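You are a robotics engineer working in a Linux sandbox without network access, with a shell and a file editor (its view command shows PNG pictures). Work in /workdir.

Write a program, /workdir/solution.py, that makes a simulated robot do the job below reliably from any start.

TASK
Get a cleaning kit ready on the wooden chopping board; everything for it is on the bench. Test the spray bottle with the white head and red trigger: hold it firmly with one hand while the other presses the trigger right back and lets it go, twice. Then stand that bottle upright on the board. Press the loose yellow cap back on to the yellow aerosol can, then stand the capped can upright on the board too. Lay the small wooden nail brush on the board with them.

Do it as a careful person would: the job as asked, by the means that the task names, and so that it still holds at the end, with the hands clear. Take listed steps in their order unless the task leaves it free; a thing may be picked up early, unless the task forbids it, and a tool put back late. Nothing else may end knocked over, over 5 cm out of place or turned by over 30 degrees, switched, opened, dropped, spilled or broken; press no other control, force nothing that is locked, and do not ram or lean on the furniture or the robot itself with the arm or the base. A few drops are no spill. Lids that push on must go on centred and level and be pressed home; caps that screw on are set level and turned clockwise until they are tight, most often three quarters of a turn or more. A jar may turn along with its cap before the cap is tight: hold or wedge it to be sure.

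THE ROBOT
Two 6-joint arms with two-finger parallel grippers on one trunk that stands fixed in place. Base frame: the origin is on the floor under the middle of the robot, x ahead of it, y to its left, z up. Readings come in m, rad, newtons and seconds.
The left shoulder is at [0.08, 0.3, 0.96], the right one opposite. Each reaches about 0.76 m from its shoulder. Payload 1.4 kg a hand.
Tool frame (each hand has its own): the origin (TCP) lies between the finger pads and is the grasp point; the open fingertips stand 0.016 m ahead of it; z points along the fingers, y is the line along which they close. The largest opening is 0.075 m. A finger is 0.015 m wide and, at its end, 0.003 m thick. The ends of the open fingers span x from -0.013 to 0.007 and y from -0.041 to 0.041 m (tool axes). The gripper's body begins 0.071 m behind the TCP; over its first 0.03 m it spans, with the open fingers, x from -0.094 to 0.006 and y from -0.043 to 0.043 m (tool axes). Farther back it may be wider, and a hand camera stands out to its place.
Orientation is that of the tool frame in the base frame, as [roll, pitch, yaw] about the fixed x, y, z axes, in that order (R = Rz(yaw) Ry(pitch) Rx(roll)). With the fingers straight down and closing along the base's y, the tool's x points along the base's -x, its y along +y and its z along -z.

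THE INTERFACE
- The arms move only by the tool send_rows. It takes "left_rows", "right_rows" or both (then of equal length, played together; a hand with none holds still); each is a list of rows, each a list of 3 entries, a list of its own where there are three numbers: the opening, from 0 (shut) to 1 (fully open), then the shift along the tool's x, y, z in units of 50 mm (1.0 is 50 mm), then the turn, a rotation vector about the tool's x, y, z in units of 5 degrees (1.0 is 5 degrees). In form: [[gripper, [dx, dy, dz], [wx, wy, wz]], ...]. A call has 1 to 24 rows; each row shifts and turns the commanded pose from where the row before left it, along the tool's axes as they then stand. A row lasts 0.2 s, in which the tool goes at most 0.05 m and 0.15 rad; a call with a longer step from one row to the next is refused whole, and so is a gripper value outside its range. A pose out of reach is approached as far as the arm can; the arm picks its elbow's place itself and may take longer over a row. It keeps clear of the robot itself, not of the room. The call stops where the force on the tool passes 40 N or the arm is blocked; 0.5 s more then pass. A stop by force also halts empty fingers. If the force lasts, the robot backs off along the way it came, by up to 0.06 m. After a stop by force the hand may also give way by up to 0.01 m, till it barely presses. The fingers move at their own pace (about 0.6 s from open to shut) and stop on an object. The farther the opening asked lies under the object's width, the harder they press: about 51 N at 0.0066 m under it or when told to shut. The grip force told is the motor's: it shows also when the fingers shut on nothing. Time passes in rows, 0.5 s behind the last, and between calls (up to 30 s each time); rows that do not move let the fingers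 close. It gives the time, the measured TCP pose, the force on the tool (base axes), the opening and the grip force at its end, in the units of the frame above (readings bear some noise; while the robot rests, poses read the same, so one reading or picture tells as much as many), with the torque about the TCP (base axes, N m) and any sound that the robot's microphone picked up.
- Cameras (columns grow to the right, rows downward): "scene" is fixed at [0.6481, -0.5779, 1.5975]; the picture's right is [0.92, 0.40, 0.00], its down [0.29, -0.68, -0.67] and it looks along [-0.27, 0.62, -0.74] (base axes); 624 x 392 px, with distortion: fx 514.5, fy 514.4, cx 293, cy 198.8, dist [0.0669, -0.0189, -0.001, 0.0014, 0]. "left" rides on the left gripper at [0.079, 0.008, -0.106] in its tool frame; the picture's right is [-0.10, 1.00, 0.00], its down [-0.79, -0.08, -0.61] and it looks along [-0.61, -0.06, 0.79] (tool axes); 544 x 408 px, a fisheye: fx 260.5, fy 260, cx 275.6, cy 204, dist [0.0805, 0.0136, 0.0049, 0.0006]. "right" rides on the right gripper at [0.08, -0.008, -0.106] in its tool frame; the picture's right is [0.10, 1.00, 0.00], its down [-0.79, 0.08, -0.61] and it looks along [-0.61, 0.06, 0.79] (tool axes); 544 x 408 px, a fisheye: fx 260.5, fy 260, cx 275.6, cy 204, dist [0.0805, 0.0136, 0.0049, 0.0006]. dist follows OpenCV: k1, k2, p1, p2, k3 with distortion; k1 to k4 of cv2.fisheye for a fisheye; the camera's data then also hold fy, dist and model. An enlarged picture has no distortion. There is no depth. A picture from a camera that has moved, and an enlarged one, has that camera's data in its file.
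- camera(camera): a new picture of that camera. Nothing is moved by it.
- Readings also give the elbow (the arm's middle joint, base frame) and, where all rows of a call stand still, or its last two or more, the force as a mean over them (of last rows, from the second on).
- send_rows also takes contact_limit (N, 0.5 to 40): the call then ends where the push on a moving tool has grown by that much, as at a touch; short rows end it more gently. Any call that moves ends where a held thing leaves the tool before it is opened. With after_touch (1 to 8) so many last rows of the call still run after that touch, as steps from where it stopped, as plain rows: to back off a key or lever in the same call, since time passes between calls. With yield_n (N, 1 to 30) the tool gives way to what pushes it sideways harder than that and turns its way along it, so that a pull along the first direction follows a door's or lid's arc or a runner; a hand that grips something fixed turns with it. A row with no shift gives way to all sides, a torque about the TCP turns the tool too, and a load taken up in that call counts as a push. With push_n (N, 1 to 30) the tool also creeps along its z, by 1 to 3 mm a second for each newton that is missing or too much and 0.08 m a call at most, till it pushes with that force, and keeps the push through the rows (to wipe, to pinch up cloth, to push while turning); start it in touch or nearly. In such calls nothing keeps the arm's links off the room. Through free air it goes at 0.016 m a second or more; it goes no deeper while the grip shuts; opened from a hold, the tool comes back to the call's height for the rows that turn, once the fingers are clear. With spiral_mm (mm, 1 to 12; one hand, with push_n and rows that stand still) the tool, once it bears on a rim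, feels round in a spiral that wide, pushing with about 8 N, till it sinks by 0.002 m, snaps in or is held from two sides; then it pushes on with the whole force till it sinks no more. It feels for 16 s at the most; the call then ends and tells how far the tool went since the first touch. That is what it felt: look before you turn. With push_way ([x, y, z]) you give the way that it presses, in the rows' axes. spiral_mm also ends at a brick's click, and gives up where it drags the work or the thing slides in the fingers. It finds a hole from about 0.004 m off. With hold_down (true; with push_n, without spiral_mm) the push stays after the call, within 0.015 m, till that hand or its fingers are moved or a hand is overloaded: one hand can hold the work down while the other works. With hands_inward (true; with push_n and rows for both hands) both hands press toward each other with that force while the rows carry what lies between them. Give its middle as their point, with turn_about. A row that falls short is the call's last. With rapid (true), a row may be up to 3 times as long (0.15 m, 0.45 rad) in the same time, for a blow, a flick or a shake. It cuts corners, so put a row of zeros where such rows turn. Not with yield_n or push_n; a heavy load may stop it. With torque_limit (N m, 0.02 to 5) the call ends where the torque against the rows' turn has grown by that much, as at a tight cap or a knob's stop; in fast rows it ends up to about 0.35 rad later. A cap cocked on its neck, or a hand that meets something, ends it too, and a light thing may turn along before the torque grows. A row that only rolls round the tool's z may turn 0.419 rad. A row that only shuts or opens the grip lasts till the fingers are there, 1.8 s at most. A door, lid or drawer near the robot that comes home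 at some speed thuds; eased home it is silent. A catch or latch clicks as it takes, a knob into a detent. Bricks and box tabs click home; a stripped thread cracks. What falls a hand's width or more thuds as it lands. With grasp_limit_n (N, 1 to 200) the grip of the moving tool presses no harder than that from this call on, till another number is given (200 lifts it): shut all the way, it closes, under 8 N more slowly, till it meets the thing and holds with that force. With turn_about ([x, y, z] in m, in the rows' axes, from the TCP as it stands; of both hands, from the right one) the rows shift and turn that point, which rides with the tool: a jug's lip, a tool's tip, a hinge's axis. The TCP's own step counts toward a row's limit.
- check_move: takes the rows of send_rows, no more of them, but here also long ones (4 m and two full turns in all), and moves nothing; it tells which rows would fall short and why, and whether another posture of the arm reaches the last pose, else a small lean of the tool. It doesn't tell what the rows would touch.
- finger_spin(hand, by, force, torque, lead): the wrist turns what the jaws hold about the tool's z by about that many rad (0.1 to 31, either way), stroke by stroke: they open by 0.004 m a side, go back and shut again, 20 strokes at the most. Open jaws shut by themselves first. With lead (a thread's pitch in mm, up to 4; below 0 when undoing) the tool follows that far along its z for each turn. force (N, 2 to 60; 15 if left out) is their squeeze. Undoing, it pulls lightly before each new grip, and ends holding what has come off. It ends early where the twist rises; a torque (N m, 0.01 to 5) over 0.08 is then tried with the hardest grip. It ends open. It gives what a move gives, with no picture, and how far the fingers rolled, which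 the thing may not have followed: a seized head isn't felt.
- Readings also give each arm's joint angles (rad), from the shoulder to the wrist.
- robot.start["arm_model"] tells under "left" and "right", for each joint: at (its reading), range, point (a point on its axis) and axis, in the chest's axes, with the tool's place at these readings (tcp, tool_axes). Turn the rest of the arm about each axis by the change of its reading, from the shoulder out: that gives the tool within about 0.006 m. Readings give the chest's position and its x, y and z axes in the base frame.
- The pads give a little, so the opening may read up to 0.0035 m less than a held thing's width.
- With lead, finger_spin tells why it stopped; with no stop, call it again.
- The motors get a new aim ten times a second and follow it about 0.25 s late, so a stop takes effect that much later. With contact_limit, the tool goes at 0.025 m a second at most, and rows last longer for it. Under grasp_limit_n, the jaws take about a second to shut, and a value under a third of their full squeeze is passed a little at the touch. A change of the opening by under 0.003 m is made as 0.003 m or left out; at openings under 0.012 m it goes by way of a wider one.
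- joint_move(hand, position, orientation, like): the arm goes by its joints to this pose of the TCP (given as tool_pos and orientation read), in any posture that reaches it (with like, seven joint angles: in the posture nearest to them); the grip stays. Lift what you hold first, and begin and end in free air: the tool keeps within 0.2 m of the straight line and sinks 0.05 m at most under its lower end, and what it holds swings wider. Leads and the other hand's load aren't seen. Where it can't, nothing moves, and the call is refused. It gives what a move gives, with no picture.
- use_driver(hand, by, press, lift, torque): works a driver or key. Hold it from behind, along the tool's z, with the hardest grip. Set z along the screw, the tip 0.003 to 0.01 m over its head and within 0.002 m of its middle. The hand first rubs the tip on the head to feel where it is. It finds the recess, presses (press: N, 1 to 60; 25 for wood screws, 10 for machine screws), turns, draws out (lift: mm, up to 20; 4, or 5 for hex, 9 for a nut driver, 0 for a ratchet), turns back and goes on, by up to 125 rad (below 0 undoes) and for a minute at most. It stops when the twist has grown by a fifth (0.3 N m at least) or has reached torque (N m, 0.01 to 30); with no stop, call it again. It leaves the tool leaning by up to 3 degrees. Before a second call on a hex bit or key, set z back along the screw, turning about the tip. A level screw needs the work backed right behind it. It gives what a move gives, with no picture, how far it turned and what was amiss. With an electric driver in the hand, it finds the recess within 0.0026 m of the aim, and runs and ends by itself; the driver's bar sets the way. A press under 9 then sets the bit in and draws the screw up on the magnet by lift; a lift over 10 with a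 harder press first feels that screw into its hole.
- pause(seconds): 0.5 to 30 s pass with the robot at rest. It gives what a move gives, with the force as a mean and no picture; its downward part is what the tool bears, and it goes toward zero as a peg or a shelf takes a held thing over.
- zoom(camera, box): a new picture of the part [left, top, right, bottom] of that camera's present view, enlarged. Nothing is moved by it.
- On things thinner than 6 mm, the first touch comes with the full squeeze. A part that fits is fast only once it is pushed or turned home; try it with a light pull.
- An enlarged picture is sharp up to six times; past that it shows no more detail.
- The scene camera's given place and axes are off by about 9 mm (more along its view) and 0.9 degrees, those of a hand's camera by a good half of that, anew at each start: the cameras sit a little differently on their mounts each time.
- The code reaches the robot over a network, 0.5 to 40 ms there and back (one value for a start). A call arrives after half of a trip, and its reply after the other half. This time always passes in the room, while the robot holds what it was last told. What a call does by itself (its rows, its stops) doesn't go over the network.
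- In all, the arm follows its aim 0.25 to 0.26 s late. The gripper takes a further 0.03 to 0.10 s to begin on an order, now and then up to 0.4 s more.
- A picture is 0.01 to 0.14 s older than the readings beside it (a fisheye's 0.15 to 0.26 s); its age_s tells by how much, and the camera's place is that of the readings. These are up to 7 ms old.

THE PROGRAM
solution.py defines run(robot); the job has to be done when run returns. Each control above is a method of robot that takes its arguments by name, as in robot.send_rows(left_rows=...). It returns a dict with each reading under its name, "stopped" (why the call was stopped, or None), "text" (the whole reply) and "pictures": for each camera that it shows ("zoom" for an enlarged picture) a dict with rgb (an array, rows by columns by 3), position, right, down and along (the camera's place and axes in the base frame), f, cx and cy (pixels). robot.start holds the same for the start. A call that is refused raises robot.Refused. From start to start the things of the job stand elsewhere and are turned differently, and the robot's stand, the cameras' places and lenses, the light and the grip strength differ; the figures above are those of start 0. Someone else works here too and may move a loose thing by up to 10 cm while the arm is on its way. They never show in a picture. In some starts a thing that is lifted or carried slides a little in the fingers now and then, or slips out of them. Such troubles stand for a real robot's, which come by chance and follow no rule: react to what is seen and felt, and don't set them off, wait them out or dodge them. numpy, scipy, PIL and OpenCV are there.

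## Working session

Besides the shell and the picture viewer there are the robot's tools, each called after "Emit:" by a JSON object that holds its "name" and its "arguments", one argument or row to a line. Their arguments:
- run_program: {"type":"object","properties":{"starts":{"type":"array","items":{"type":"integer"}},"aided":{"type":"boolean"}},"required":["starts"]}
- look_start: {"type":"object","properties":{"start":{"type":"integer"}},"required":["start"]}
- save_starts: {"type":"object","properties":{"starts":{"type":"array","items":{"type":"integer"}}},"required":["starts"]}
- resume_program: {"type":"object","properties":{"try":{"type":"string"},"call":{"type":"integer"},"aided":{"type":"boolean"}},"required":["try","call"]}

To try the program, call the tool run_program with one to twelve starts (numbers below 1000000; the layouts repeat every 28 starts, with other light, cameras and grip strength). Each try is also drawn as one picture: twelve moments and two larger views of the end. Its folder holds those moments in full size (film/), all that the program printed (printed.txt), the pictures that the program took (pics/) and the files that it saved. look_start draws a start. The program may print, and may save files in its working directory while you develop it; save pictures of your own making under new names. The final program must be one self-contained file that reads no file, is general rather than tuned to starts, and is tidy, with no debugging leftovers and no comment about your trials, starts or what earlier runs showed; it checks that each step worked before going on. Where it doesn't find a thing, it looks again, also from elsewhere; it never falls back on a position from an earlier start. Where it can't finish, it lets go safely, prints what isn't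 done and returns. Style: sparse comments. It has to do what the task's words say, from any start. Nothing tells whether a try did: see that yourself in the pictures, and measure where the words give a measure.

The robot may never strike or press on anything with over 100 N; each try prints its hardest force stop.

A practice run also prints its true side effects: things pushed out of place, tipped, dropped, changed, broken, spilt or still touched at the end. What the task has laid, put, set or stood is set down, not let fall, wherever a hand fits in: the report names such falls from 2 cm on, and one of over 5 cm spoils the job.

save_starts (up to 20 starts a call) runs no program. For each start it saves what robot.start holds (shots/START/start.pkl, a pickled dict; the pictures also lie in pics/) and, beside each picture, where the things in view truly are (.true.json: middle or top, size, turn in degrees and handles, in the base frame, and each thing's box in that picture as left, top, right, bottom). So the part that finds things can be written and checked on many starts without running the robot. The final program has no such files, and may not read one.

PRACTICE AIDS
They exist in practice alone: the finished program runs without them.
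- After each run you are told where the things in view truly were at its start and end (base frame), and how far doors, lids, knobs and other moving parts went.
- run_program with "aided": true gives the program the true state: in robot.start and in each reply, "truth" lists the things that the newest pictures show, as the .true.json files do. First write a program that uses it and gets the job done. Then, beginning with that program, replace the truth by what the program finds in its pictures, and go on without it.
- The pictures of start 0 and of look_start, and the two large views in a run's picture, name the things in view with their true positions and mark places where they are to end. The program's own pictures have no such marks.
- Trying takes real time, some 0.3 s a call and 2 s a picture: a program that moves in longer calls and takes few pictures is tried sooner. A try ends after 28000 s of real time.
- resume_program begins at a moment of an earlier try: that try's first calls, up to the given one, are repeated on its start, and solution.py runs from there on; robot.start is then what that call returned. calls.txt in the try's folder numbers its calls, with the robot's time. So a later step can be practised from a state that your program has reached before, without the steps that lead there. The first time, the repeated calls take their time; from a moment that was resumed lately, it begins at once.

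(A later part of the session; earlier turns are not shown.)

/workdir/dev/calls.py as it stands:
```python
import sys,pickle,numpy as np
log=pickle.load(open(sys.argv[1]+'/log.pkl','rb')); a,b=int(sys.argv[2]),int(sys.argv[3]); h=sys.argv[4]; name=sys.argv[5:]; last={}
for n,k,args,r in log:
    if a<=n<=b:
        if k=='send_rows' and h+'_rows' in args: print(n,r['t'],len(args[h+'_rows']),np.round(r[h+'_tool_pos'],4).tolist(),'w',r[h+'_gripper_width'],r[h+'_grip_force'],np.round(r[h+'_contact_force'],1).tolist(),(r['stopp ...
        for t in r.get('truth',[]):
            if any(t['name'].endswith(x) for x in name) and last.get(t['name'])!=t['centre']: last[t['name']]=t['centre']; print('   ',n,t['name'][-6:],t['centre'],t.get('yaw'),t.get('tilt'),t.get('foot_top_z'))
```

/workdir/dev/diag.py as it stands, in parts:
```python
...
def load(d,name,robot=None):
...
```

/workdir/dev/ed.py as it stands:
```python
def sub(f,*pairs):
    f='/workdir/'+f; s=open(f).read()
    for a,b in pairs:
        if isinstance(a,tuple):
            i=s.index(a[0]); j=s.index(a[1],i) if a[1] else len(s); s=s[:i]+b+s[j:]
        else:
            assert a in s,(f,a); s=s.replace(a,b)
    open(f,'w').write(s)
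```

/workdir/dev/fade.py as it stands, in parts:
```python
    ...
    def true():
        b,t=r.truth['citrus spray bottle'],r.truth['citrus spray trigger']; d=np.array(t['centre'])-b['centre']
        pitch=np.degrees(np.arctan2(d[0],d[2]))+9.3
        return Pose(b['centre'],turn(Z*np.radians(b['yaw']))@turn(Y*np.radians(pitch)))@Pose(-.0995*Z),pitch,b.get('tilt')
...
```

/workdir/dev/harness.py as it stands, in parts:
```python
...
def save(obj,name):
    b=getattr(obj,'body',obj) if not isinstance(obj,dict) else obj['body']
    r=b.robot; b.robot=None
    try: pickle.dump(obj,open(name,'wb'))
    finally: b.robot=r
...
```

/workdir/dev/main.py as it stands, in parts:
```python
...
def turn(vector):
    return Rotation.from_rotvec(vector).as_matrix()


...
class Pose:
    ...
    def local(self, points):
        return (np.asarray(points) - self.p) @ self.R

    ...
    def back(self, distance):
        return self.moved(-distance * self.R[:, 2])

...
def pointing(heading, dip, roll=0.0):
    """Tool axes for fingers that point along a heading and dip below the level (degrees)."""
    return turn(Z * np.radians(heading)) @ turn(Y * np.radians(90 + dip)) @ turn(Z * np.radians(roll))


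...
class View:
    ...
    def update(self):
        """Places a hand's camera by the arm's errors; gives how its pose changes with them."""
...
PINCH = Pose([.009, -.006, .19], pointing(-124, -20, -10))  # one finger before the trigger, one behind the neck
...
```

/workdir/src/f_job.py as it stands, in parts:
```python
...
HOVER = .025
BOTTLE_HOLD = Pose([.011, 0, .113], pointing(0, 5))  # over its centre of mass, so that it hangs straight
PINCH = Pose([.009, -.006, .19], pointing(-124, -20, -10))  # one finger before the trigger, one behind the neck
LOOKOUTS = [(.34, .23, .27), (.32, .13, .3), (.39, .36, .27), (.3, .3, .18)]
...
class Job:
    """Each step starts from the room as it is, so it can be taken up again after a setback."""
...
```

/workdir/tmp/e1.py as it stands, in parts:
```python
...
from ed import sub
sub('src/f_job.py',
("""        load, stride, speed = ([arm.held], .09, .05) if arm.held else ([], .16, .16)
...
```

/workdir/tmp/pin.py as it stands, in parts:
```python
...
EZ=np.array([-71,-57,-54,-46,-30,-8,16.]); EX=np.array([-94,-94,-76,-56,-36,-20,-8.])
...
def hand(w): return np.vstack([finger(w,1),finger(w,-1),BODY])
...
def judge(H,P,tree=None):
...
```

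```bash
cd /workdir; cut -c1-120 runs/043_start135/out.txt | head -40; ls runs/043_start135 | grep left
```

```text
== test the spray bottle 100 0
  105 take<test_bottle: | SPRAY BOTTLE s0.76 n547 d1.5 m1 e[0 0 -0] y-0  (can 0.49/80 cap 0.70/79 ush 0.00/0 ard 0.89/17
  108 take<test_bottle: | SPRAY BOTTLE s0.74 n180 d1.6 m1 e[-0 0 -1] y-1  (can 0.00/0 cap 0.00/0 ush 0.00/0 ard 0.71/39)
  116 take<test_bottle: | SPRAY BOTTLE* s0.72 n375 d1.8 m1 e[0 1 -0] y-1 tilt 1/1  (can 0.58/123 cap 0.28/6 ush 0.00/0 a
  125 go<test_bottle: | SPRAY BOTTLE* s0.69 n405 d1.7 m2 e[0 -0 -0] y-1 tilt 1/1  (can 0.59/138 cap 0.66/31 ush 0.00/0 a
  134 go<test_bottle: | SPRAY BOTTLE* s0.72 n385 d1.6 m1 e[1 -1 -1] y-2 tilt 1/2  (can 0.64/146 cap 0.58/50 ush 0.00/0 a
  144 test_bottle: | SPRAY BOTTLE* s0.57 n326 d1.6 m2 e[3 -2 -0] y-2 tilt 0/1  (can 0.63/154 cap 0.53/62 ush 0.00/0 ard 
  147 go<test_bottle:  (can 0.75/147 cap 0.62/60 ush 0.00/0 ard 0.00/0)
  149 test_bottle: | SPRAY BOTTLE* s0.72 n188 d2.2 m3 e[1 -1 1] y-0 tilt 1/1  (can 0.45/74 cap 0.00/0 ush 0.00/0 ard 0.0
   !! 153 ['heard: click']
   !! 157 ['heard: click']
== stand the bottle on the board 164 157.4
  168 put_on_board: | BOARD s0.88 n170 d2.7 m1 e[-0 0 -1] y-0  (can 0.63/148 cap 0.60/62 ush 0.44/49)
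  176 set_down<put_on_board: | SPRAY BOTTLE* s0.58 n431 d1.7 m3 e[2 -2 -0] y-1 tilt 3/3  (can 0.64/143 cap 0.57/62 ush 0
  186 set_down<put_on_board: | SPRAY BOTTLE s0.65 n558 d1.4 m2 e[2 -0 1] y1  (can 0.62/132 cap 0.58/62 ush 0.55/65 ard 0
DONE 186 178.8
real 196
v103_left.png
v114_left.png
v123_left.png
v132_left.png
v142_left.png
v146_left.png
v149_left.png
v154_left.png
v156_left.png
v158_left.png
v160_left.png
v163_left.png
v166_left.png
v174_left.png
v184_left.png
```

```bash
cd /workdir; dev/py dev/calls.py runs/043_start135 148 164 left "spray bottle" "trigger" | cut -c1-130; python3 -c "
from PIL import Image
m=Image.new('RGB',(1500,560))
for i,n in enumerate(('149','154','156')):
    b=Image.open(f'runs/043_start135/v{n}_left.png').convert('RGB').rotate(180).crop((170,130,420,408)).resize((500,560),Image.LANCZOS)
    m.paste(b.point(lambda v:255*(v/255)**.7),(500*i,0))
m.save('tmp/m0.png')"
```

```text
148 133.9 10 [0.5496, 0.0941, 1.0705] w 0.075 0.1 [-0.2, 0.8, 0.7] 
    148 bottle [0.556, 0.054, 1.01] 81.0 1 [0.91, 1.111]
    148 rigger [0.552, 0.039, 1.108] None None None
150 135.3 3 [0.5622, 0.0822, 1.0763] w 0.075 0.1 [-6.4, 2.5, 0.1] 
151 136.0 1 [0.5602, 0.0812, 1.0754] w 0.075 0.1 [0.9, -0.3, -1.7] 
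152 137.7 6 [0.5812, 0.0632, 1.0866] w 0.075 0.1 [-4.3, 2.3, 0.2] 
153 143.8 4 [0.58, 0.0614, 1.0839] w 0.0535 54.1 [-3.5, 3.0, -0.7]  heard: click
    153 bottle [0.552, 0.051, 1.011] 84.0 2 [0.909, 1.112]
    153 rigger [0.555, 0.043, 1.108] None None None
155 145.4 4 [0.5802, 0.0601, 1.0844] w 0.075 0.1 [-2.6, 0.9, -0.6] 
    155 bottle [0.557, 0.05, 1.01] 82.0 2 [0.909, 1.112]
    155 rigger [0.557, 0.037, 1.109] None None None
157 151.6 4 [0.5771, 0.0597, 1.083] w 0.0491 54.0 [-2.6, 4.5, -1.0]  heard: click
    157 bottle [0.55, 0.045, 1.011] 87.0 4 [0.908, 1.113]
    157 rigger [0.556, 0.038, 1.108] None None None
159 153.2 4 [0.5816, 0.0621, 1.0836] w 0.075 0.2 [-0.8, 1.7, 0.6] 
    159 bottle [0.559, 0.047, 1.009] 83.0 4 [0.907, 1.112]
    159 rigger [0.562, 0.035, 1.108] None None None
161 154.3 3 [0.5817, 0.0623, 1.0836] w 0.075 0.0 [-1.6, 0.4, -0.1] 
162 155.7 4 [0.5817, 0.0623, 1.0836] w 0.075 0.2 [-1.5, 0.8, -0.7] 
164 157.4 6 [0.5473, 0.0958, 1.0694] w 0.075 0.0 [2.7, -0.9, -1.1] 
```

View /workdir/tmp/m0.png

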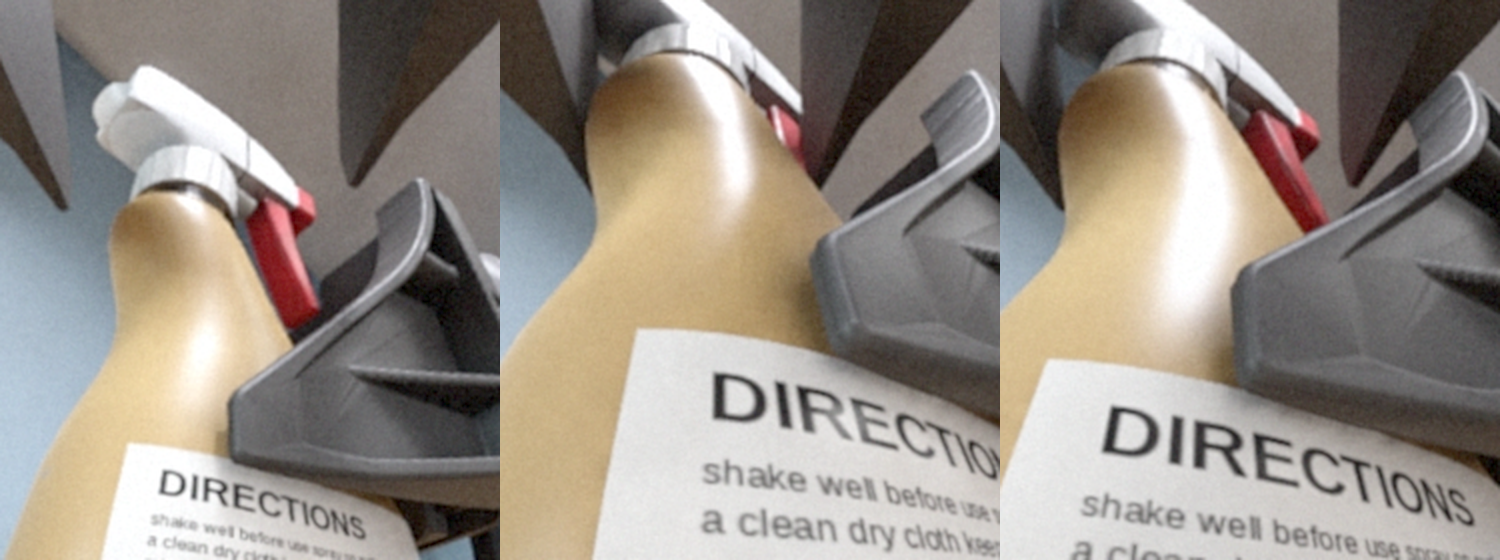

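```bash
cd /workdir; cat > solution.py <<'E'
def run(robot):
    def do(o,f,n=1):
        r=robot.send_rows(left_rows=[[o,[0,0,0],[0,0,0]]]*n,grasp_limit_n=f); T={t['name']:t for t in r['truth']}
        t=T.get('citrus spray trigger',{}); b=T.get('citrus spray bottle',{})
        print(o,f,r['t'],r['left_gripper_width'],r['left_grip_force'],'click' in r['text'],b.get('yaw'),b.get('tilt'),{k:v for k,v in t.items() if k not in('name','centre','size','box','boxes')} if f==6 else [v for k,v in t.items() if 'joint' in k or 'turn' in k])
    for f in (6,9,12,16,20,25,32): do(0,f)
    do(1,200)
    for f in (20,28): do(0,f)
    do(1,200)
    do(0,200)
    do(1,200)
E
```

```text
(no output)
```

Emit:
{"name": "resume_program", "arguments": {
  "try": "043_start135",
  "call": 152,
  "aided": true
}}

```text
start 135: the program ran to its end; ended at 163 s after 13 calls; force stops 0; side effects: citrus spray is still touched; picture: runs/044_start135/film.png
truly, at the start (base frame, m): citrus spray bottle middle [0.611, -0.121, 0.956], turned 1.0 degrees; citrus spray trigger middle [0.595, -0.122, 1.054], turned to -0.0 degrees (shut 0.0, open 19.0); board top [0.573, 0.094, 0.879], turned -78.0 degrees; wood polish can middle [0.498, -0.112, 0.966], turned -96.0 degrees; nail brush middle [0.492, 0.303, 0.874], turned 19.0 degrees; can cap middle [0.526, -0.203, 0.877], turned -89.0 degrees; wooden board middle [0.573, 0.094, 0.868], turned -78.0 degrees; wood polish button middle [0.498, -0.112, 1.085], slid to -0.0 (shut 0.0, open 0.003); bench left drawer middle [0.64, 0.354, 0.732], slid to 0.0 (shut 0.0, open 0.32); wooden spoon middle [0.601, -0.522, 0.864], turned -89.0 degrees; spray head middle [0.622, -0.121, 0.986], turned 1.0 degrees; bench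 middle drawer middle [0.648, -0.096, 0.732], slid to 0.0 (shut 0.0, open 0.32); bench right drawer middle [0.655, -0.546, 0.732], slid to 0.0 (shut 0.0, open 0.32); lot card middle [0.794, -0.354, 0.857], turned -100.0 degrees; dinner plate middle [0.819, 0.232, 0.869], turned -89.0 degrees
truly, at the end (base frame, m): citrus spray bottle middle [0.559, 0.047, 1.01], turned 82.0 degrees; citrus spray trigger middle [0.559, 0.035, 1.109], turned to -0.0 degrees (shut 0.0, open 19.0); board top [0.573, 0.094, 0.879], turned -78.0 degrees; wood polish can middle [0.514, -0.351, 0.966], turned -124.0 degrees; nail brush middle [0.492, 0.303, 0.874], turned 19.0 degrees; spray head middle [0.561, 0.06, 1.04], turned 82.0 degrees; wooden board middle [0.573, 0.094, 0.868], turned -78.0 degrees; can cap middle [0.526, -0.203, 0.877], turned -89.0 degrees; slate middle [0.823, -0.018, 0.861], turned -89.0 degrees; bench middle drawer middle [0.648, -0.096, 0.732], slid to 0.0 (shut 0.0, open 0.32); dinner plate middle [0.819, 0.232, 0.869], turned -89.0 degrees; wood polish button middle [0.514, -0.351, 1.085], slid to -0.0 (shut 0.0, open 0.003); bench left drawer middle [0.64, 0.354, 0.732], slid to 0.0 (shut 0.0, open 0.32); enamel mug middle [0.976, 0.135, 0.897], turned 111.0 degrees
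truly, parts that move: citrus spray trigger turns from 0 (shut) to 19 (open) degrees: -0 at the start, -0 to 19 on the way, -0 at the end; wood polish button slides from 0 (shut) to 3 (open) mm: -0 at the start, -0 to -0 on the way, -0 at the end; bench left drawer slides from 0 (shut) to 320 (open) mm: 0 at the start, 0 to 0 on the way, 0 at the end; bench middle drawer slides from 0 (shut) to 320 (open) mm: 0 at the start, 0 to 0 on the way, 0 at the end; bench right drawer slides from 0 (shut) to 320 (open) mm: 0 at the start, 0 to 0 on the way, 0 at the end
0 6 143.2 0.0612 5.6 False 81.0 1 {'handles': [[0.552, 0.033, 1.1]], 'moves': 'turns', 'axis': [0.99, -0.16, 0.01], 'pivot': [0.553, 0.045, 1.13], 'now': 0.0, 'shut_open': [0.0, 19.0]}
0 9 143.9 0.0612 6.1 False 81.0 1 []
0 12 145.1 0.0603 10.6 False 81.0 1 []
0 16 145.8 0.0603 11.1 False 81.0 1 []
0 20 147.1 0.0591 16.0 False 81.0 1 []
0 25 147.8 0.0581 23.4 False 82.0 1 []
0 32 148.5 0.0566 28.1 True 82.0 0 []
1 200 149.4 0.075 0.1 False 81.0 1 []
0 20 155.0 0.0582 16.0 False 82.0 1 []
0 28 155.7 0.0571 24.6 False 82.0 1 []
1 200 156.6 0.075 0.0 False 81.0 1 []
0 200 162.1 0.0522 54.0 True 84.0 3 []
1 200 163.1 0.075 0.1 False 82.0 3 []
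```

```bash
cd /workdir; cat > solution.py <<'E'
def run(robot):
    def do(o,f,n=2):
        r=robot.send_rows(left_rows=[[o,[0,0,0],[0,0,0]]]*n,grasp_limit_n=f); T={t['name']:t for t in r['truth']}
        t=T.get('citrus spray trigger',{}); b=T.get('citrus spray bottle',{})
        print(o,f,r['t'],r['left_gripper_width'],r['left_grip_force'],'click' in r['text'],b.get('yaw'),b.get('tilt'),t.get('now'))
    for f in (12,16,20,23,26,29,32,36,40): do(0,f)
    do(1,200)
    for f in (20,26,32,38): do(0,f,4)
    do(1,200)
E
dev/py - <<'E'
import pickle,glob
for d in sorted(glob.glob('/workdir/runs/03[1]_*')+glob.glob('/workdir/runs/029_*')):
    log=pickle.load(open(d+'/log.pkl','rb'))
    print(d[-3:],[(r['left_gripper_width'],r['left_grip_force'],[t['now'] for t in r['truth'] if 'trigger' in t['name']]) for n,k,a,r in log if 'click' in r['text']],end='; ')
E
```

```text
120 [(0.0533, 55.3, [19.0]), (0.0536, 55.4, [19.0])]; 122 [(0.0534, 50.1, [19.0]), (0.0534, 49.6, [19.0])]; 123 [(0.0534, 57.9, [19.0]), (0.0536, 57.7, [19.0])]; 124 [(0.0532, 52.5, [19.0]), (0.0536, 52.5, [19.0])]; 125 [(0.0536, 49.5, [19.0]), (0.0538, 49.3, [19.0])]; 126 [(0.0534, 50.9, [19.0]), (0.0534, 50.5, [19.0])]; 127 [(0.053, 51.1, [19.0]), (0.053, 51.6, [19.0])]; 128 [(0.0534, 54.6, [19.0]), (0.0534, 54.6, [19.0])]; 129 [(0.0533, 59.8, [19.0]), (0.0536, 60.0, [19.0])]; 130 [(0.0534, 53.9, [19.0]), (0.0535, 53.8, [19.0])]; 131 [(0.0534, 51.7, [19.0]), (0.0536, 51.9, [19.0])]; 132 [(0.0535, 60.4, [19.0]), (0.0535, 59.4, [19.0])]; 133 [(0.0536, 50.4, [19.0]), (0.0536, 49.7, [19.0])]; 134 [(0.053, 55.6, [19.0]), (0.0534, 55.3, [19.0])]; 135 []; 136 [(0.0536, 50.2, [19.0]), (0.0536, 49.6, [19.0])]; 137 [(0.0536, 59.6, [19.0]), (0.0534, 59.2, [19.0])]; 138 [(0.0533, 51.1, [19.0]), (0.0533, 50.5, [19.0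])]; 139 [(0.0535, 58.5, [19.0]), (0.0535, 58.7, [19.0])]; 140 [(0.0538, 50.8, [19.0]), (0.0538, 50.2, [19.0])]; 
```

Emit:
{"name": "resume_program", "arguments": {
  "try": "043_start135",
  "call": 152,
  "aided": true
}}

```text
start 135: the program ran to its end; ended at 164 s after 15 calls; force stops 0; side effects: citrus spray is still touched; picture: runs/045_start135/film.png
truly, at the start (base frame, m): citrus spray bottle middle [0.611, -0.121, 0.956], turned 1.0 degrees; citrus spray trigger middle [0.595, -0.122, 1.054], turned to -0.0 degrees (shut 0.0, open 19.0); board top [0.573, 0.094, 0.879], turned -78.0 degrees; wood polish can middle [0.498, -0.112, 0.966], turned -96.0 degrees; nail brush middle [0.492, 0.303, 0.874], turned 19.0 degrees; can cap middle [0.526, -0.203, 0.877], turned -89.0 degrees; wooden board middle [0.573, 0.094, 0.868], turned -78.0 degrees; wood polish button middle [0.498, -0.112, 1.085], slid to -0.0 (shut 0.0, open 0.003); bench left drawer middle [0.64, 0.354, 0.732], slid to 0.0 (shut 0.0, open 0.32); wooden spoon middle [0.601, -0.522, 0.864], turned -89.0 degrees; spray head middle [0.622, -0.121, 0.986], turned 1.0 degrees; bench middle drawer middle [0.648, -0.096, 0.732], slid to 0.0 (shut 0.0, open 0.32); bench right drawer middle [0.655, -0.546, 0.732], slid to 0.0 (shut 0.0, open 0.32); lot card middle [0.794, -0.354, 0.857], turned -100.0 degrees; dinner plate middle [0.819, 0.232, 0.869], turned -89.0 degrees
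truly, at the end (base frame, m): citrus spray bottle middle [0.557, 0.048, 1.01], turned 81.0 degrees; citrus spray trigger middle [0.555, 0.034, 1.108], turned to -0.0 degrees (shut 0.0, open 19.0); board top [0.573, 0.094, 0.879], turned -78.0 degrees; wood polish can middle [0.514, -0.351, 0.966], turned -124.0 degrees; nail brush middle [0.492, 0.303, 0.874], turned 19.0 degrees; spray head middle [0.559, 0.06, 1.04], turned 81.0 degrees; wooden board middle [0.573, 0.094, 0.868], turned -78.0 degrees; can cap middle [0.526, -0.203, 0.877], turned -89.0 degrees; slate middle [0.823, -0.018, 0.861], turned -89.0 degrees; dinner plate middle [0.819, 0.232, 0.869], turned -89.0 degrees; wood polish button middle [0.514, -0.351, 1.085], slid to -0.0 (shut 0.0, open 0.003); enamel mug middle [0.976, 0.135, 0.897], turned 111.0 degrees
truly, parts that move: citrus spray trigger turns from 0 (shut) to 19 (open) degrees: -0 at the start, -0 to 12.7 on the way, -0 at the end; wood polish button slides from 0 (shut) to 3 (open) mm: -0 at the start, -0 to -0 on the way, -0 at the end; bench left drawer slides from 0 (shut) to 320 (open) mm: 0 at the start, 0 to 0 on the way, 0 at the end; bench middle drawer slides from 0 (shut) to 320 (open) mm: 0 at the start, 0 to 0 on the way, 0 at the end; bench right drawer slides from 0 (shut) to 320 (open) mm: 0 at the start, 0 to 0 on the way, 0 at the end
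0 12 143.4 0.0603 10.4 False 81.0 1 1.5
0 16 144.3 0.0603 10.8 False 81.0 1 1.5
0 20 145.2 0.0594 16.0 False 81.0 1 3.4
0 23 146.1 0.0588 19.0 False 81.0 1 4.4
0 26 147.0 0.058 23.0 False 82.0 1 6.9
0 29 147.9 0.0575 24.9 False 82.0 1 8.1
0 32 148.9 0.0568 28.4 True 82.0 1 10.6
0 36 150.3 0.0561 29.3 False 82.0 0 12.5
0 40 151.2 0.0561 28.9 False 82.0 0 12.7
1 200 152.3 0.075 0.0 False 81.0 1 -0.0
0 20 158.5 0.0582 15.8 False 82.0 1 4.5
0 26 159.8 0.0574 22.6 False 82.0 1 6.3
0 32 161.1 0.0559 28.6 True 82.0 1 10.8
0 38 162.5 0.0559 28.3 False 82.0 1 11.1
1 200 163.6 0.0748 0.1 False 81.0 1 -0.0
```

```bash
cd /workdir; cat > tmp/pin4.py <<'E'
from pin import *
import sys
rng=np.random.default_rng(0)
def make(v): return Pose(np.array(v[:3])/1e3,pointing(-90-v[3],v[4],v[5]))
TR=np.array([(np.interp(z,[173,197,216],[-27,-19,-15]),y,z) for z in np.arange(173,216,.5) for y in (-6,-3,0,3,6)])/1e3
PV=np.array([-.009,0,.220])
def lever(P):
    s=1 if P.R[0,1]<0 else -1; out=[]
    for a in (0,15,19):
        q=P.local((TR-PV)@turn(-Y*np.radians(a)).T+PV)*1e3
        on=(q[:,2]<16)&(q[:,0]<7)&(q[:,0]>np.interp(q[:,2],EZ,EX))
        if not on.any(): return 0,0
        i=np.argmax(np.where(on,s*q[:,1],-99)); out.append(s*q[i,1])
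        if a==15: arm=-s*P.R[:,1]@np.cross(-Y,P(q[i]/1e3)-PV)*1e3
    return arm,out[0]-out[2]
def score(H,P,tree,need):
    j=judge(H,P,tree); L=lever(P)[0]
    return min(j[0]-2,j[1]+1,j[2]+1,j[3],j[4],j[7]-3,j[8],j[12]+1,j[6]-168)+.02*min(j[0],12)-max(need-L,0)
if __name__=='__main__':
  print('old',lever(Pose([.0075,0,.191],pointing(-104,-20)).back(.008)),'tried',lever(PINCH))
  for hold in eval(sys.argv[1]):
    H=Pose([hold[0]/1e3,0,hold[1]/1e3],pointing(0,hold[2])); tree=cKDTree(H(hand(.051)))
    v=np.array([10,2,184,22,hold[3],-3.]); best=score(H,make(v),tree,hold[4])
    for i in range(400):
        u=v+rng.normal(0,1,6)*[1,2,2,3,0,3]*(1 if i<200 else .4)*(rng.random(6)<.6); s=score(H,make(u),tree,hold[4])
        if s>best: v,best=u,s
    print(hold,v.round(1),round(best,1),judge(H,make(v),tree).round().astype(int),np.round(lever(make(v)),1),flush=True)
E
dev/py tmp/pin4.py "[(11,112,5,-20,32),(11,112,5,-5,32),(7,112,5,-20,32),(7,112,5,-8,32)]" & dev/py tmp/pin4.py "[(11,106,5,-10,32),(4,112,5,-15,32),(7,106,7,-15,32),(11,112,1,-10,32)]"; wait
```

```text
old (np.float64(35.29806968803311), np.float64(11.039270837993449)) tried (np.float64(10.155331257945507), np.float64(3.766538188943379))
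(11, 106, 5, -10, 32) [ 10.9  -3.6 183.8  33.5 -10.   -1.6] 3.2 [  8   9  12   6   3   3 180   6  15   9 174  30   2] [34.3 10.6]
old (np.float64(35.29806968803311), np.float64(11.039270837993449)) tried (np.float64(10.155331257945507), np.float64(3.766538188943379))
(11, 112, 5, -20, 32) [  9.5  -5.4 185.1  36.8 -20.   -1.1] 4.3 [  6  10  12  10   4   4 182   8  15   9 173  32   7] [32.   9.5]
(4, 112, 5, -15, 32) [  9.2   1.5 188.1  22.1 -15.   -1.1] 6.0 [  8   8   6   6   6   6 183  10  12   6 187  20   6] [34.7 10.3]
(11, 112, 5, -5, 32) [ 12.7   3.5 187.1  21.6  -5.   -1.3] 2.8 [  5  10   9   3   3   3 182   6  12   8 186  18   3] [35.8 11.1]
(7, 106, 7, -15, 32) [ 11.5   2.5 189.5  23.5 -15.   -0.6] 4.9 [  7  10   8   5   5   5 185   8  11   8 185  20   5] [32.4  9.8]
(7, 112, 5, -20, 32) [ 10.5   0.4 189.4  27.6 -20.    1.4] 5.2 [  8  11   8   5   5   5 185   8  12   8 202  18   5] [32.3 10.3]
(11, 112, 1, -10, 32) [ 10.    3.  187.   21.3 -10.   -1.3] 5.1 [  7   8   6   5   5   5 182   8  13   6 186  18   5] [35.9 10.9]
(7, 112, 5, -8, 32) [  9.9   0.7 185.   24.2  -8.   -1.9] 4.3 [  6   7   7   4   4   4 180   8  14   7 176  22   4] [37.1 11.3]
```

```bash
cd /workdir; sed -i 's/return min(j\[0\]-2,j\[1\]+1,j\[2\]+1,j\[3\],j\[4\],j\[7\]-3,j\[8\],j\[12\]+1,/return min(j[0]+1,j[1]+2,j[2]+2,j[3]+1,j[4],j[7]-3,j[8],j[12]+2,/' tmp/pin4.py; dev/py tmp/pin4.py "[(11,116,2,-20,34),(11,116,2,-8,34),(10,113,3,-20,34),(10,113,3,-10,34)]" & dev/py tmp/pin4.py "[(9,110,4,-18,34),(9,110,4,-8,34),(10,108,3,-14,34),(10,104,6,-14,34)]"; wait; dev/py - <<'E'
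import json,glob,numpy as np
for d in sorted(glob.glob('/workdir/shots/*'))[:28]:
    T={}
    for f in glob.glob(d+'/pics/*.true.json'):
        j=json.load(open(f)); T.update({t['name']:t for t in (j if isinstance(j,list) else j['things'])})
    b=T['citrus spray bottle']; print(b['centre'][:2],b['yaw'],end='; ')
E
```

```text
old (np.float64(35.29806968803311), np.float64(11.039270837993449)) tried (np.float64(10.155331257945507), np.float64(3.766538188943379))
(9, 110, 4, -18, 34) [  8.2  -0.3 187.5  27.1 -18.   -1.1] 6.5 [  6   6   7   7   7   7 183  10  13   6 185  24   7] [33.8  9.9]
old (np.float64(35.29806968803311), np.float64(11.039270837993449)) tried (np.float64(10.155331257945507), np.float64(3.766538188943379))
(11, 116, 2, -20, 34) [  6.1  -5.7 183.3  36.3 -20.   -1.7] 6.1 [  5   7  10  10   6   6 180  10  17   6 173  36   8] [33.9 10. ]
(9, 110, 4, -8, 34) [  9.3   2.6 187.1  18.5  -8.   -1.3] 5.2 [  4   7   6   4   5   5 182  10  12   5 186  18   4] [36.6 11.2]
(11, 116, 2, -8, 34) [  9.3   1.3 185.1  23.9  -8.   -1.8] 5.1 [  4   6   6   4   5   5 180   8  14   6 176  22   4] [36.7 11.3]
(10, 108, 3, -14, 34) [  8.9   3.  189.2  19.3 -14.   -0.6] 6.4 [  5   8   5   5   6   6 184  10  11   5 185  20   5] [34.3 10.4]
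(10, 113, 3, -20, 34) [  7.6  -2.5 186.2  30.3 -20.   -0.8] 6.4 [  5   5   8   8   6   6 182  10  14   5 173  34   8] [34.1 10.2]
(10, 104, 6, -14, 34) [ 10.4   2.5 188.4  22.8 -14.   -0.8] 5.1 [  5   9   7   5   5   5 184   8  12   7 187  20   5] [34.  10.2]
(10, 113, 3, -10, 34) [ 10.    2.7 187.6  21.6 -10.   -0.9] 5.1 [  5   8   6   4   5   5 183   8  12   6 187  18   4] [35.3 10.8]
[0.616, -0.23] -5.0; [0.587, -0.136] 3.0; [0.552, -0.226] -4.0; [0.559, -0.234] -4.0; [0.544, -0.08] 2.0; [0.641, -0.165] 3.0; [0.541, -0.186] 1.0; [0.525, -0.16] -3.0; [0.551, -0.13] 1.0; [0.62, -0.085] 3.0; [0.635, -0.195] -1.0; [0.604, -0.098] 2.0; [0.554, -0.168] -7.0; [0.569, -0.176] -4.0; [0.608, -0.131] 5.0; [0.565, -0.19] -3.0; [0.611, -0.121] 1.0; [0.619, -0.109] 3.0; [0.637, -0.083] -6.0; [0.634, -0.103] 6.0; [0.541, -0.237] -4.0; [0.616, -0.23] -5.0; [0.587, -0.136] 3.0; [0.636, -0.142] 5.0; [0.554, -0.168] -7.0; [0.636, -0.142] 5.0; [0.579, -0.135] 0.0; [0.587, -0.114] 5.0; 
```

```bash
cd /workdir; cat > tmp/pin5.py <<'E'
from pin4 import *
H=Pose([.01,0,.11],pointing(0,4))
for v in ([8.5,1,188,24,-17,-1],[8.5,1.5,188,23,-17,-1],[8.5,0.5,187.5,25,-18,-1],[8.5,2,188.5,21,-16,-1]):
    print(v,judge(H,make(v)).round(1),np.round(lever(make(v)),1))
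E
dev/py tmp/pin5.py; cat > tmp/e.py <<'E'
import sys; sys.path.insert(0,'dev')
from ed import sub
sub('src/f_job.py',("Pose([.011, 0, .113], pointing(0, 5))","Pose([.01, 0, .11], pointing(0, 4))"),
("Pose([.009, -.006, .19], pointing(-124, -20, -10))  # one finger before the trigger, one behind the neck","Pose([.0085, .001, .188], pointing(-114, -17, -1))  # one finger before the trigger, one behind the collar"))
E
python3 tmp/e.py; dev/py -c "import main"; cat > solution.py <<'E'
import sys; sys.path.insert(0,'/workdir/dev')
import diag,main
steps=main.Job.steps; main.Job.steps=lambda s:steps(s)[:3]
run=diag.run
E
cat > dev/trig.py <<'E'
import pickle,sys,numpy as np
for d in sys.argv[1:]:
    log=pickle.load(open(d+'/log.pkl','rb')); T={}; out=[]; prev=None
    for n,k,a,r in log:
        b0=T.get('citrus spray bottle',{}); T.update({t['name']:t for t in r.get('truth',[])})
        if k=='send_rows' and 'left_rows' in a and a.get('grasp_limit_n')==200 and r['right_grip_force']>20 and r['left_tool_pos'][2]>1.02:
            b=T['citrus spray bottle']
            if not out: out.append(f"y{b0['yaw']:.0f} t{b0['tilt']} |")
            out.append(f"{r['left_gripper_width']*1e3:.1f}/{r['left_grip_force']:.0f}N a{T['citrus spray trigger']['now']} y{b['yaw']:.0f} t{b['tilt']} {r['t']-prev:.1f}s;" if a['left_rows'][0][0]==0 else f"a{abs(T['citrus spray trigger']['now'])};")
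        prev=r.get('t',prev)
    print(d[-3:],*out)
E
```

```text
[8.5, 1, 188, 24, -17, -1] [  4.    6.9   5.8   6.5   6.6   6.  183.6  10.   12.5   5.5 186.1  22.
   6.5] [34.2 10.2]
[8.5, 1.5, 188, 23, -17, -1] [  3.7   6.8   5.6   6.9   6.6   6.  183.6  10.   12.5   5.  186.1  22.
   6.9] [34.4 10.2]
[8.5, 0.5, 187.5, 25, -18, -1] [  4.1   6.4   6.2   7.3   6.4   6.  183.2  10.   13.1   5.5 185.5  22.
   7.3] [34.4 10.3]
[8.5, 2, 188.5, 21, -16, -1] [  3.2   7.3   5.2   6.4   6.6   6.  184.   10.   11.9   4.5 187.   20.
   6.4] [16.5 10.3]
```

Emit:
{"name": "run_program", "arguments": {
  "starts": [135,121,125,136,133],
  "aided": true
}}

```text
start 135: the program ran to its end; ended at 191 s after 203 calls; force stops 0; side effects: none; picture: runs/046_start135/film.png
truly, at the start (base frame, m): citrus spray bottle middle [0.611, -0.121, 0.956], turned 1.0 degrees; citrus spray trigger middle [0.595, -0.122, 1.054], turned to -0.0 degrees (shut 0.0, open 19.0); board top [0.573, 0.094, 0.879], turned -78.0 degrees; wood polish can middle [0.498, -0.112, 0.966], turned -96.0 degrees; nail brush middle [0.492, 0.303, 0.874], turned 19.0 degrees; can cap middle [0.526, -0.203, 0.877], turned -89.0 degrees; wooden board middle [0.573, 0.094, 0.868], turned -78.0 degrees; wood polish button middle [0.498, -0.112, 1.085], slid to -0.0 (shut 0.0, open 0.003); bench left drawer middle [0.64, 0.354, 0.732], slid to 0.0 (shut 0.0, open 0.32); wooden spoon middle [0.601, -0.522, 0.864], turned -89.0 degrees; spray head middle [0.622, -0.121, 0.986], turned 1.0 degrees; bench middle drawer middle [0.648, -0.096, 0.732], slid to 0.0 (shut 0.0, open 0.32); bench right drawer middle [0.655, -0.546, 0.732], slid to 0.0 (shut 0.0, open 0.32); lot card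 middle [0.794, -0.354, 0.857], turned -100.0 degrees; dinner plate middle [0.819, 0.232, 0.869], turned -89.0 degrees
truly, at the end (base frame, m): citrus spray bottle middle [0.595, 0.087, 0.978], turned 20.0 degrees; citrus spray trigger middle [0.579, 0.082, 1.076], turned to -0.0 degrees (shut 0.0, open 19.0); board top [0.573, 0.094, 0.879], turned -78.0 degrees; wood polish can middle [0.512, -0.351, 0.966], turned -125.0 degrees; nail brush middle [0.492, 0.303, 0.874], turned 19.0 degrees; spray head middle [0.605, 0.091, 1.008], turned 20.0 degrees; wooden board middle [0.573, 0.094, 0.868], turned -78.0 degrees; can cap middle [0.526, -0.203, 0.877], turned -89.0 degrees; slate middle [0.823, -0.018, 0.861], turned -89.0 degrees; bench middle drawer middle [0.648, -0.096, 0.732], slid to 0.0 (shut 0.0, open 0.32); dinner plate middle [0.819, 0.232, 0.869], turned -89.0 degrees; bench left drawer middle [0.64, 0.354, 0.732], slid to 0.0 (shut 0.0, open 0.32); wood polish button middle [0.512, -0.351, 1.085], slid to -0.0 (shut 0.0, open 0.003)
truly, parts that move: citrus spray trigger turns from 0 (shut) to 19 (open) degrees: -0 at the start, -0 to 19 on the way, -0 at the end; wood polish button slides from 0 (shut) to 3 (open) mm: -0 at the start, -0 to -0 on the way, -0 at the end; bench left drawer slides from 0 (shut) to 320 (open) mm: 0 at the start, 0 to 0 on the way, 0 at the end; bench middle drawer slides from 0 (shut) to 320 (open) mm: 0 at the start, 0 to 0 on the way, 0 at the end; bench right drawer slides from 0 (shut) to 320 (open) mm: 0 at the start, 0 to 0 on the way, 0 at the end; spray starch button slides from 0 (shut) to 3 (open) mm: -0 at the start, -0 to -0 on the way, -0 at the end
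03 set_down<put_on_board: | SPRAY BOTTLE s0.72 n555 d1.4 m1 e[-0 1 -1] y0  (can 0.46/36 cap 0.55/32 ush 0.43/51 ard 0.81/189)
DONE 203 191.3
real 463

start 121: the program ran to its end; ended at 169 s after 179 calls; force stops 0; side effects: none; picture: runs/046_start121/film.png
truly, at the start (base frame, m): citrus spray bottle middle [0.575, -0.144, 0.966], turned 4.0 degrees; citrus spray trigger middle [0.559, -0.145, 1.064], turned to -0.0 degrees (shut 0.0, open 19.0); board top [0.524, 0.069, 0.889], turned -85.0 degrees; wood polish can middle [0.479, -0.12, 0.976], turned 110.0 degrees; nail brush middle [0.447, 0.278, 0.884], turned 165.0 degrees; can cap middle [0.494, -0.229, 0.887], turned -86.0 degrees; bench left drawer middle [0.58, 0.333, 0.742], slid to 0.0 (shut 0.0, open 0.32); wooden board middle [0.524, 0.069, 0.878], turned -85.0 degrees; wood polish button middle [0.479, -0.12, 1.095], slid to -0.0 (shut 0.0, open 0.003); bench middle drawer middle [0.61, -0.116, 0.742], slid to 0.0 (shut 0.0, open 0.32); wooden spoon middle [0.586, -0.544, 0.874], turned -86.0 degrees; spray head middle [0.587, -0.143, 0.996], turned 4.0 degrees; lot card middle [0.769, -0.366, 0.867], turned -97.0 degrees; dinner plate middle [0.765, 0.22, 0.879], turned -86.0 degrees; bench right drawer middle [0.64, -0.565, 0.742], slid to 0.0 (shut 0.0, open 0.32)
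truly, at the end (base frame, m): citrus spray bottle middle [0.539, 0.061, 0.988], turned 12.0 degrees; citrus spray trigger middle [0.523, 0.058, 1.086], turned to -0.0 degrees (shut 0.0, open 19.0); board top [0.524, 0.069, 0.889], turned -85.0 degrees; wood polish can middle [0.493, -0.414, 0.976], turned 66.0 degrees; nail brush middle [0.447, 0.278, 0.884], turned 165.0 degrees; spray head middle [0.55, 0.064, 1.018], turned 12.0 degrees; wooden board middle [0.524, 0.069, 0.878], turned -85.0 degrees; can cap middle [0.494, -0.229, 0.887], turned -86.0 degrees; bench middle drawer middle [0.61, -0.116, 0.742], slid to 0.0 (shut 0.0, open 0.32); slate middle [0.782, -0.03, 0.871], turned -86.0 degrees; dinner plate middle [0.765, 0.22, 0.879], turned -86.0 degrees; bench left drawer middle [0.58, 0.333, 0.742], slid to 0.0 (shut 0.0, open 0.32)
truly, parts that move: citrus spray trigger turns from 0 (shut) to 19 (open) degrees: -0 at the start, -0 to 19 on the way, -0 at the end; bench left drawer slides from 0 (shut) to 320 (open) mm: 0 at the start, 0 to 0 on the way, 0 at the end; wood polish button slides from 0 (shut) to 3 (open) mm: -0 at the start, -0 to -0 on the way, -0 at the end; bench middle drawer slides from 0 (shut) to 320 (open) mm: 0 at the start, 0 to 0 on the way, 0 at the end; bench right drawer slides from 0 (shut) to 320 (open) mm: 0 at the start, 0 to 0 on the way, 0 at the end; spray starch button slides from 0 (shut) to 3 (open) mm: -0 at the start, -0 to -0 on the way, -0 at the end
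 179 set_down<put_on_board: | SPRAY BOTTLE s0.71 n557 d1.4 m2 e[1 2 -1] y-0  (can 0.00/0 cap 0.34/8 ush 0.63/25 ard 0.78/185)
DONE 179 168.9
real 423

start 125: the program ran to its end; ended at 164 s after 181 calls; force stops 0; side effects: none; picture: runs/046_start125/film.png
truly, at the start (base frame, m): citrus spray bottle middle [0.641, -0.165, 0.957], turned 3.0 degrees; citrus spray trigger middle [0.625, -0.166, 1.055], turned to -0.0 degrees (shut 0.0, open 19.0); board top [0.548, 0.178, 0.879], turned -85.0 degrees; wood polish can middle [0.518, -0.1, 0.967], turned 87.0 degrees; nail brush middle [0.603, 0.38, 0.874], turned -39.0 degrees; can cap middle [0.56, -0.25, 0.877], turned -87.0 degrees; wooden board middle [0.548, 0.178, 0.868], turned -85.0 degrees; bench left drawer middle [0.65, 0.312, 0.732], slid to 0.0 (shut 0.0, open 0.32); wood polish button middle [0.518, -0.1, 1.085], slid to -0.0 (shut 0.0, open 0.003); spray head middle [0.653, -0.164, 0.987], turned 3.0 degrees; bench middle drawer middle [0.677, -0.137, 0.732], slid to 0.0 (shut 0.0, open 0.32); wooden spoon middle [0.649, -0.565, 0.865], turned -87.0 degrees; bench right drawer middle [0.704, -0.587, 0.732], slid to 0.0 (shut 0.0, open 0.32); lot card middle [0.834, -0.388, 0.857], turned -98.0 degrees; dinner plate middle [0.834, 0.198, 0.87], turned -87.0 degrees
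truly, at the end (base frame, m): citrus spray bottle middle [0.582, 0.15, 0.979], turned 66.0 degrees; citrus spray trigger middle [0.576, 0.136, 1.077], turned to -0.0 degrees (shut 0.0, open 19.0); board top [0.548, 0.178, 0.879], turned -85.0 degrees; wood polish can middle [0.548, -0.361, 0.967], turned 54.0 degrees; nail brush middle [0.603, 0.38, 0.874], turned -39.0 degrees; spray head middle [0.587, 0.161, 1.009], turned 66.0 degrees; wooden board middle [0.548, 0.178, 0.868], turned -85.0 degrees; dinner plate middle [0.834, 0.198, 0.87], turned -87.0 degrees; slate middle [0.849, -0.052, 0.862], turned -87.0 degrees; bench left drawer middle [0.65, 0.312, 0.732], slid to 0.0 (shut 0.0, open 0.32); can cap middle [0.56, -0.25, 0.877], turned -87.0 degrees; bench middle drawer middle [0.677, -0.137, 0.732], slid to 0.0 (shut 0.0, open 0.32)
truly, parts that move: citrus spray trigger turns from 0 (shut) to 19 (open) degrees: -0 at the start, -0 to 19 on the way, -0 at the end; bench left drawer slides from 0 (shut) to 320 (open) mm: 0 at the start, 0 to 0 on the way, 0 at the end; wood polish button slides from 0 (shut) to 3 (open) mm: -0 at the start, -0 to -0 on the way, -0 at the end; bench middle drawer slides from 0 (shut) to 320 (open) mm: 0 at the start, 0 to 0 on the way, 0 at the end; bench right drawer slides from 0 (shut) to 320 (open) mm: 0 at the start, 0 to 0 on the way, 0 at the end
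81 set_down<put_on_board: | SPRAY BOTTLE s0.64 n562 d1.4 m3 e[5 -0 -3] y1  (can 0.45/91 cap 0.54/62 ush 0.68/85 ard 0.70/193)
DONE 181 164.3
real 405

start 136: the program ran to its end; ended at 170 s after 180 calls; force stops 0; side effects: none; picture: runs/046_start136/film.png
truly, at the start (base frame, m): citrus spray bottle middle [0.619, -0.109, 0.96], turned 3.0 degrees; citrus spray trigger middle [0.603, -0.11, 1.058], turned to -0.0 degrees (shut 0.0, open 19.0); board top [0.552, 0.107, 0.883], turned -172.0 degrees; wood polish can middle [0.486, -0.117, 0.97], turned -174.0 degrees; nail brush middle [0.525, 0.419, 0.878], turned -88.0 degrees; can cap middle [0.537, -0.193, 0.881], turned -87.0 degrees; wooden board middle [0.552, 0.107, 0.872], turned -172.0 degrees; bench left drawer middle [0.634, 0.367, 0.736], slid to 0.0 (shut 0.0, open 0.32); wood polish button middle [0.486, -0.117, 1.089], slid to -0.0 (shut 0.0, open 0.003); wooden spoon middle [0.622, -0.51, 0.868], turned -87.0 degrees; spray head middle [0.631, -0.109, 0.99], turned 3.0 degrees; bench middle drawer middle [0.655, -0.083, 0.736], slid to 0.0 (shut 0.0, open 0.32); bench right drawer middle [0.676, -0.532, 0.736], slid to 0.0 (shut 0.0, open 0.32); lot card middle [0.809, -0.336, 0.861], turned -98.0 degrees; dinner plate middle [0.816, 0.25, 0.873], turned -87.0 degrees
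truly, at the end (base frame, m): citrus spray bottle middle [0.618, 0.093, 0.982], turned 56.0 degrees; citrus spray trigger middle [0.609, 0.079, 1.08], turned to -0.0 degrees (shut 0.0, open 19.0); board top [0.552, 0.107, 0.883], turned -172.0 degrees; wood polish can middle [0.522, -0.35, 0.97], turned 158.0 degrees; nail brush middle [0.525, 0.419, 0.878], turned -88.0 degrees; spray head middle [0.625, 0.102, 1.012], turned 56.0 degrees; wooden board middle [0.552, 0.107, 0.872], turned -172.0 degrees; can cap middle [0.537, -0.193, 0.881], turned -87.0 degrees; slate middle [0.828, 0.001, 0.865], turned -87.0 degrees; bench middle drawer middle [0.655, -0.083, 0.736], slid to 0.0 (shut 0.0, open 0.32); dinner plate middle [0.816, 0.25, 0.873], turned -87.0 degrees; wood polish button middle [0.522, -0.35, 1.089], slid to -0.0 (shut 0.0, open 0.003); bench left drawer middle [0.634, 0.367, 0.736], slid to 0.0 (shut 0.0, open 0.32); enamel mug middle [0.976, 0.158, 0.901], turned 113.0 degrees
truly, parts that move: citrus spray trigger turns from 0 (shut) to 19 (open) degrees: -0 at the start, -0 to 19 on the way, -0 at the end; bench left drawer slides from 0 (shut) to 320 (open) mm: 0 at the start, 0 to 0 on the way, 0 at the end; wood polish button slides from 0 (shut) to 3 (open) mm: -0 at the start, -0 to -0 on the way, -0 at the end; bench middle drawer slides from 0 (shut) to 320 (open) mm: 0 at the start, 0 to 0 on the way, 0 at the end; bench right drawer slides from 0 (shut) to 320 (open) mm: 0 at the start, 0 to 0 on the way, 0 at the end
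0 set_down<put_on_board: | SPRAY BOTTLE s0.66 n572 d1.4 m3 e[4 -1 -2] y1  (can 0.51/112 cap 0.65/60 ush 0.71/41 ard 0.85/183)
DONE 180 170.3
real 440

start 133: the program ran to its end; ended at 171 s after 186 calls; force stops 0; side effects: none; picture: runs/046_start133/film.png
truly, at the start (base frame, m): citrus spray bottle middle [0.608, -0.131, 0.966], turned 5.0 degrees; citrus spray trigger middle [0.592, -0.132, 1.064], turned to -0.0 degrees (shut 0.0, open 19.0); board top [0.524, 0.135, 0.888], turned -177.0 degrees; wood polish can middle [0.475, -0.055, 0.976], turned 19.0 degrees; nail brush middle [0.521, 0.334, 0.883], turned -47.0 degrees; can cap middle [0.529, -0.218, 0.886], turned -85.0 degrees; wooden board middle [0.524, 0.135, 0.877], turned -177.0 degrees; bench left drawer middle [0.605, 0.345, 0.741], slid to 0.0 (shut 0.0, open 0.32); wood polish button middle [0.475, -0.055, 1.094], slid to -0.0 (shut 0.0, open 0.003); wooden spoon middle [0.625, -0.531, 0.874], turned -85.0 degrees; bench middle drawer middle [0.643, -0.103, 0.741], slid to 0.0 (shut 0.0, open 0.32); spray head middle [0.619, -0.13, 0.996], turned 5.0 degrees; dinner plate middle [0.792, 0.236, 0.878], turned -85.0 degrees; bench right drawer middle [0.68, -0.551, 0.741], slid to 0.0 (shut 0.0, open 0.32); lot card middle [0.806, -0.35, 0.866], turned -96.0 degrees
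truly, at the end (base frame, m): citrus spray bottle middle [0.589, 0.12, 0.988], turned 52.0 degrees; citrus spray trigger middle [0.579, 0.108, 1.086], turned to -0.0 degrees (shut 0.0, open 19.0); board top [0.524, 0.135, 0.888], turned -177.0 degrees; wood polish can middle [0.52, -0.35, 0.976], turned -17.0 degrees; nail brush middle [0.521, 0.334, 0.883], turned -47.0 degrees; spray head middle [0.596, 0.129, 1.018], turned 52.0 degrees; wooden board middle [0.524, 0.135, 0.877], turned -177.0 degrees; slate middle [0.813, -0.013, 0.87], turned -85.0 degrees; can cap middle [0.529, -0.218, 0.886], turned -85.0 degrees; dinner plate middle [0.792, 0.236, 0.878], turned -85.0 degrees; bench middle drawer middle [0.643, -0.103, 0.741], slid to 0.0 (shut 0.0, open 0.32); bench left drawer middle [0.605, 0.345, 0.741], slid to 0.0 (shut 0.0, open 0.32); wood polish button middle [0.52, -0.35, 1.094], slid to -0.0 (shut 0.0, open 0.003); enamel mug middle [0.954, 0.149, 0.906], turned 115.0 degrees
truly, parts that move: citrus spray trigger turns from 0 (shut) to 19 (open) degrees: -0 at the start, -0 to 19 on the way, -0 at the end; bench left drawer slides from 0 (shut) to 320 (open) mm: 0 at the start, 0 to 0 on the way, 0 at the end; wood polish button slides from 0 (shut) to 3 (open) mm: -0 at the start, -0 to -0 on the way, -0 at the end; bench middle drawer slides from 0 (shut) to 320 (open) mm: 0 at the start, 0 to 0 on the way, 0 at the end; bench right drawer slides from 0 (shut) to 320 (open) mm: 0 at the start, 0 to 0 on the way, 0 at the end
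186 set_down<put_on_board: | SPRAY BOTTLE s0.74 n559 d1.4 m1 e[1 0 -0] y0  (can 0.51/95 cap 0.64/39 ush 0.76/99 ard 0.84/188)
DONE 186 171.1
real 440
```

```bash
cd /workdir; dev/py dev/trig.py runs/046_*; grep -E "Trying|!!|GAVE" runs/046_*/out.txt | grep -v click | cut -c1-200
```

```text
121 y50 t1 | 52.3/50N a19.0 y52 t2 1.6s; a0.0; 52.3/50N a19.0 y52 t2 1.5s; a0.0; a0.0;
125 y79 t0 | 52.3/50N a19.0 y81 t2 1.5s; a0.0; 52.1/50N a19.0 y82 t2 1.5s; a0.0; a0.0;
133 y70 t1 | 52.7/50N a19.0 y71 t1 1.5s; a0.0; 52.4/50N a19.0 y72 t2 1.5s; a0.0; a0.0;
135 y60 t1 | 52.4/54N a19.0 y62 t2 1.5s; a0.0; 52.2/54N a19.0 y62 t2 1.5s; a0.0; a0.0;
136 y81 t3 | 52.4/50N a19.0 y82 t1 1.6s; a0.0; 52.0/50N a19.0 y83 t0 1.5s; a0.0; a0.0;
runs/046_start135/out.txt:   !! 106 ['stopped in row 2 (right hand): the held thing left the tool; the commanded pose is now the measured one']
runs/046_start135/out.txt:Trying again: the spray bottle slipped out of the fingers.
```

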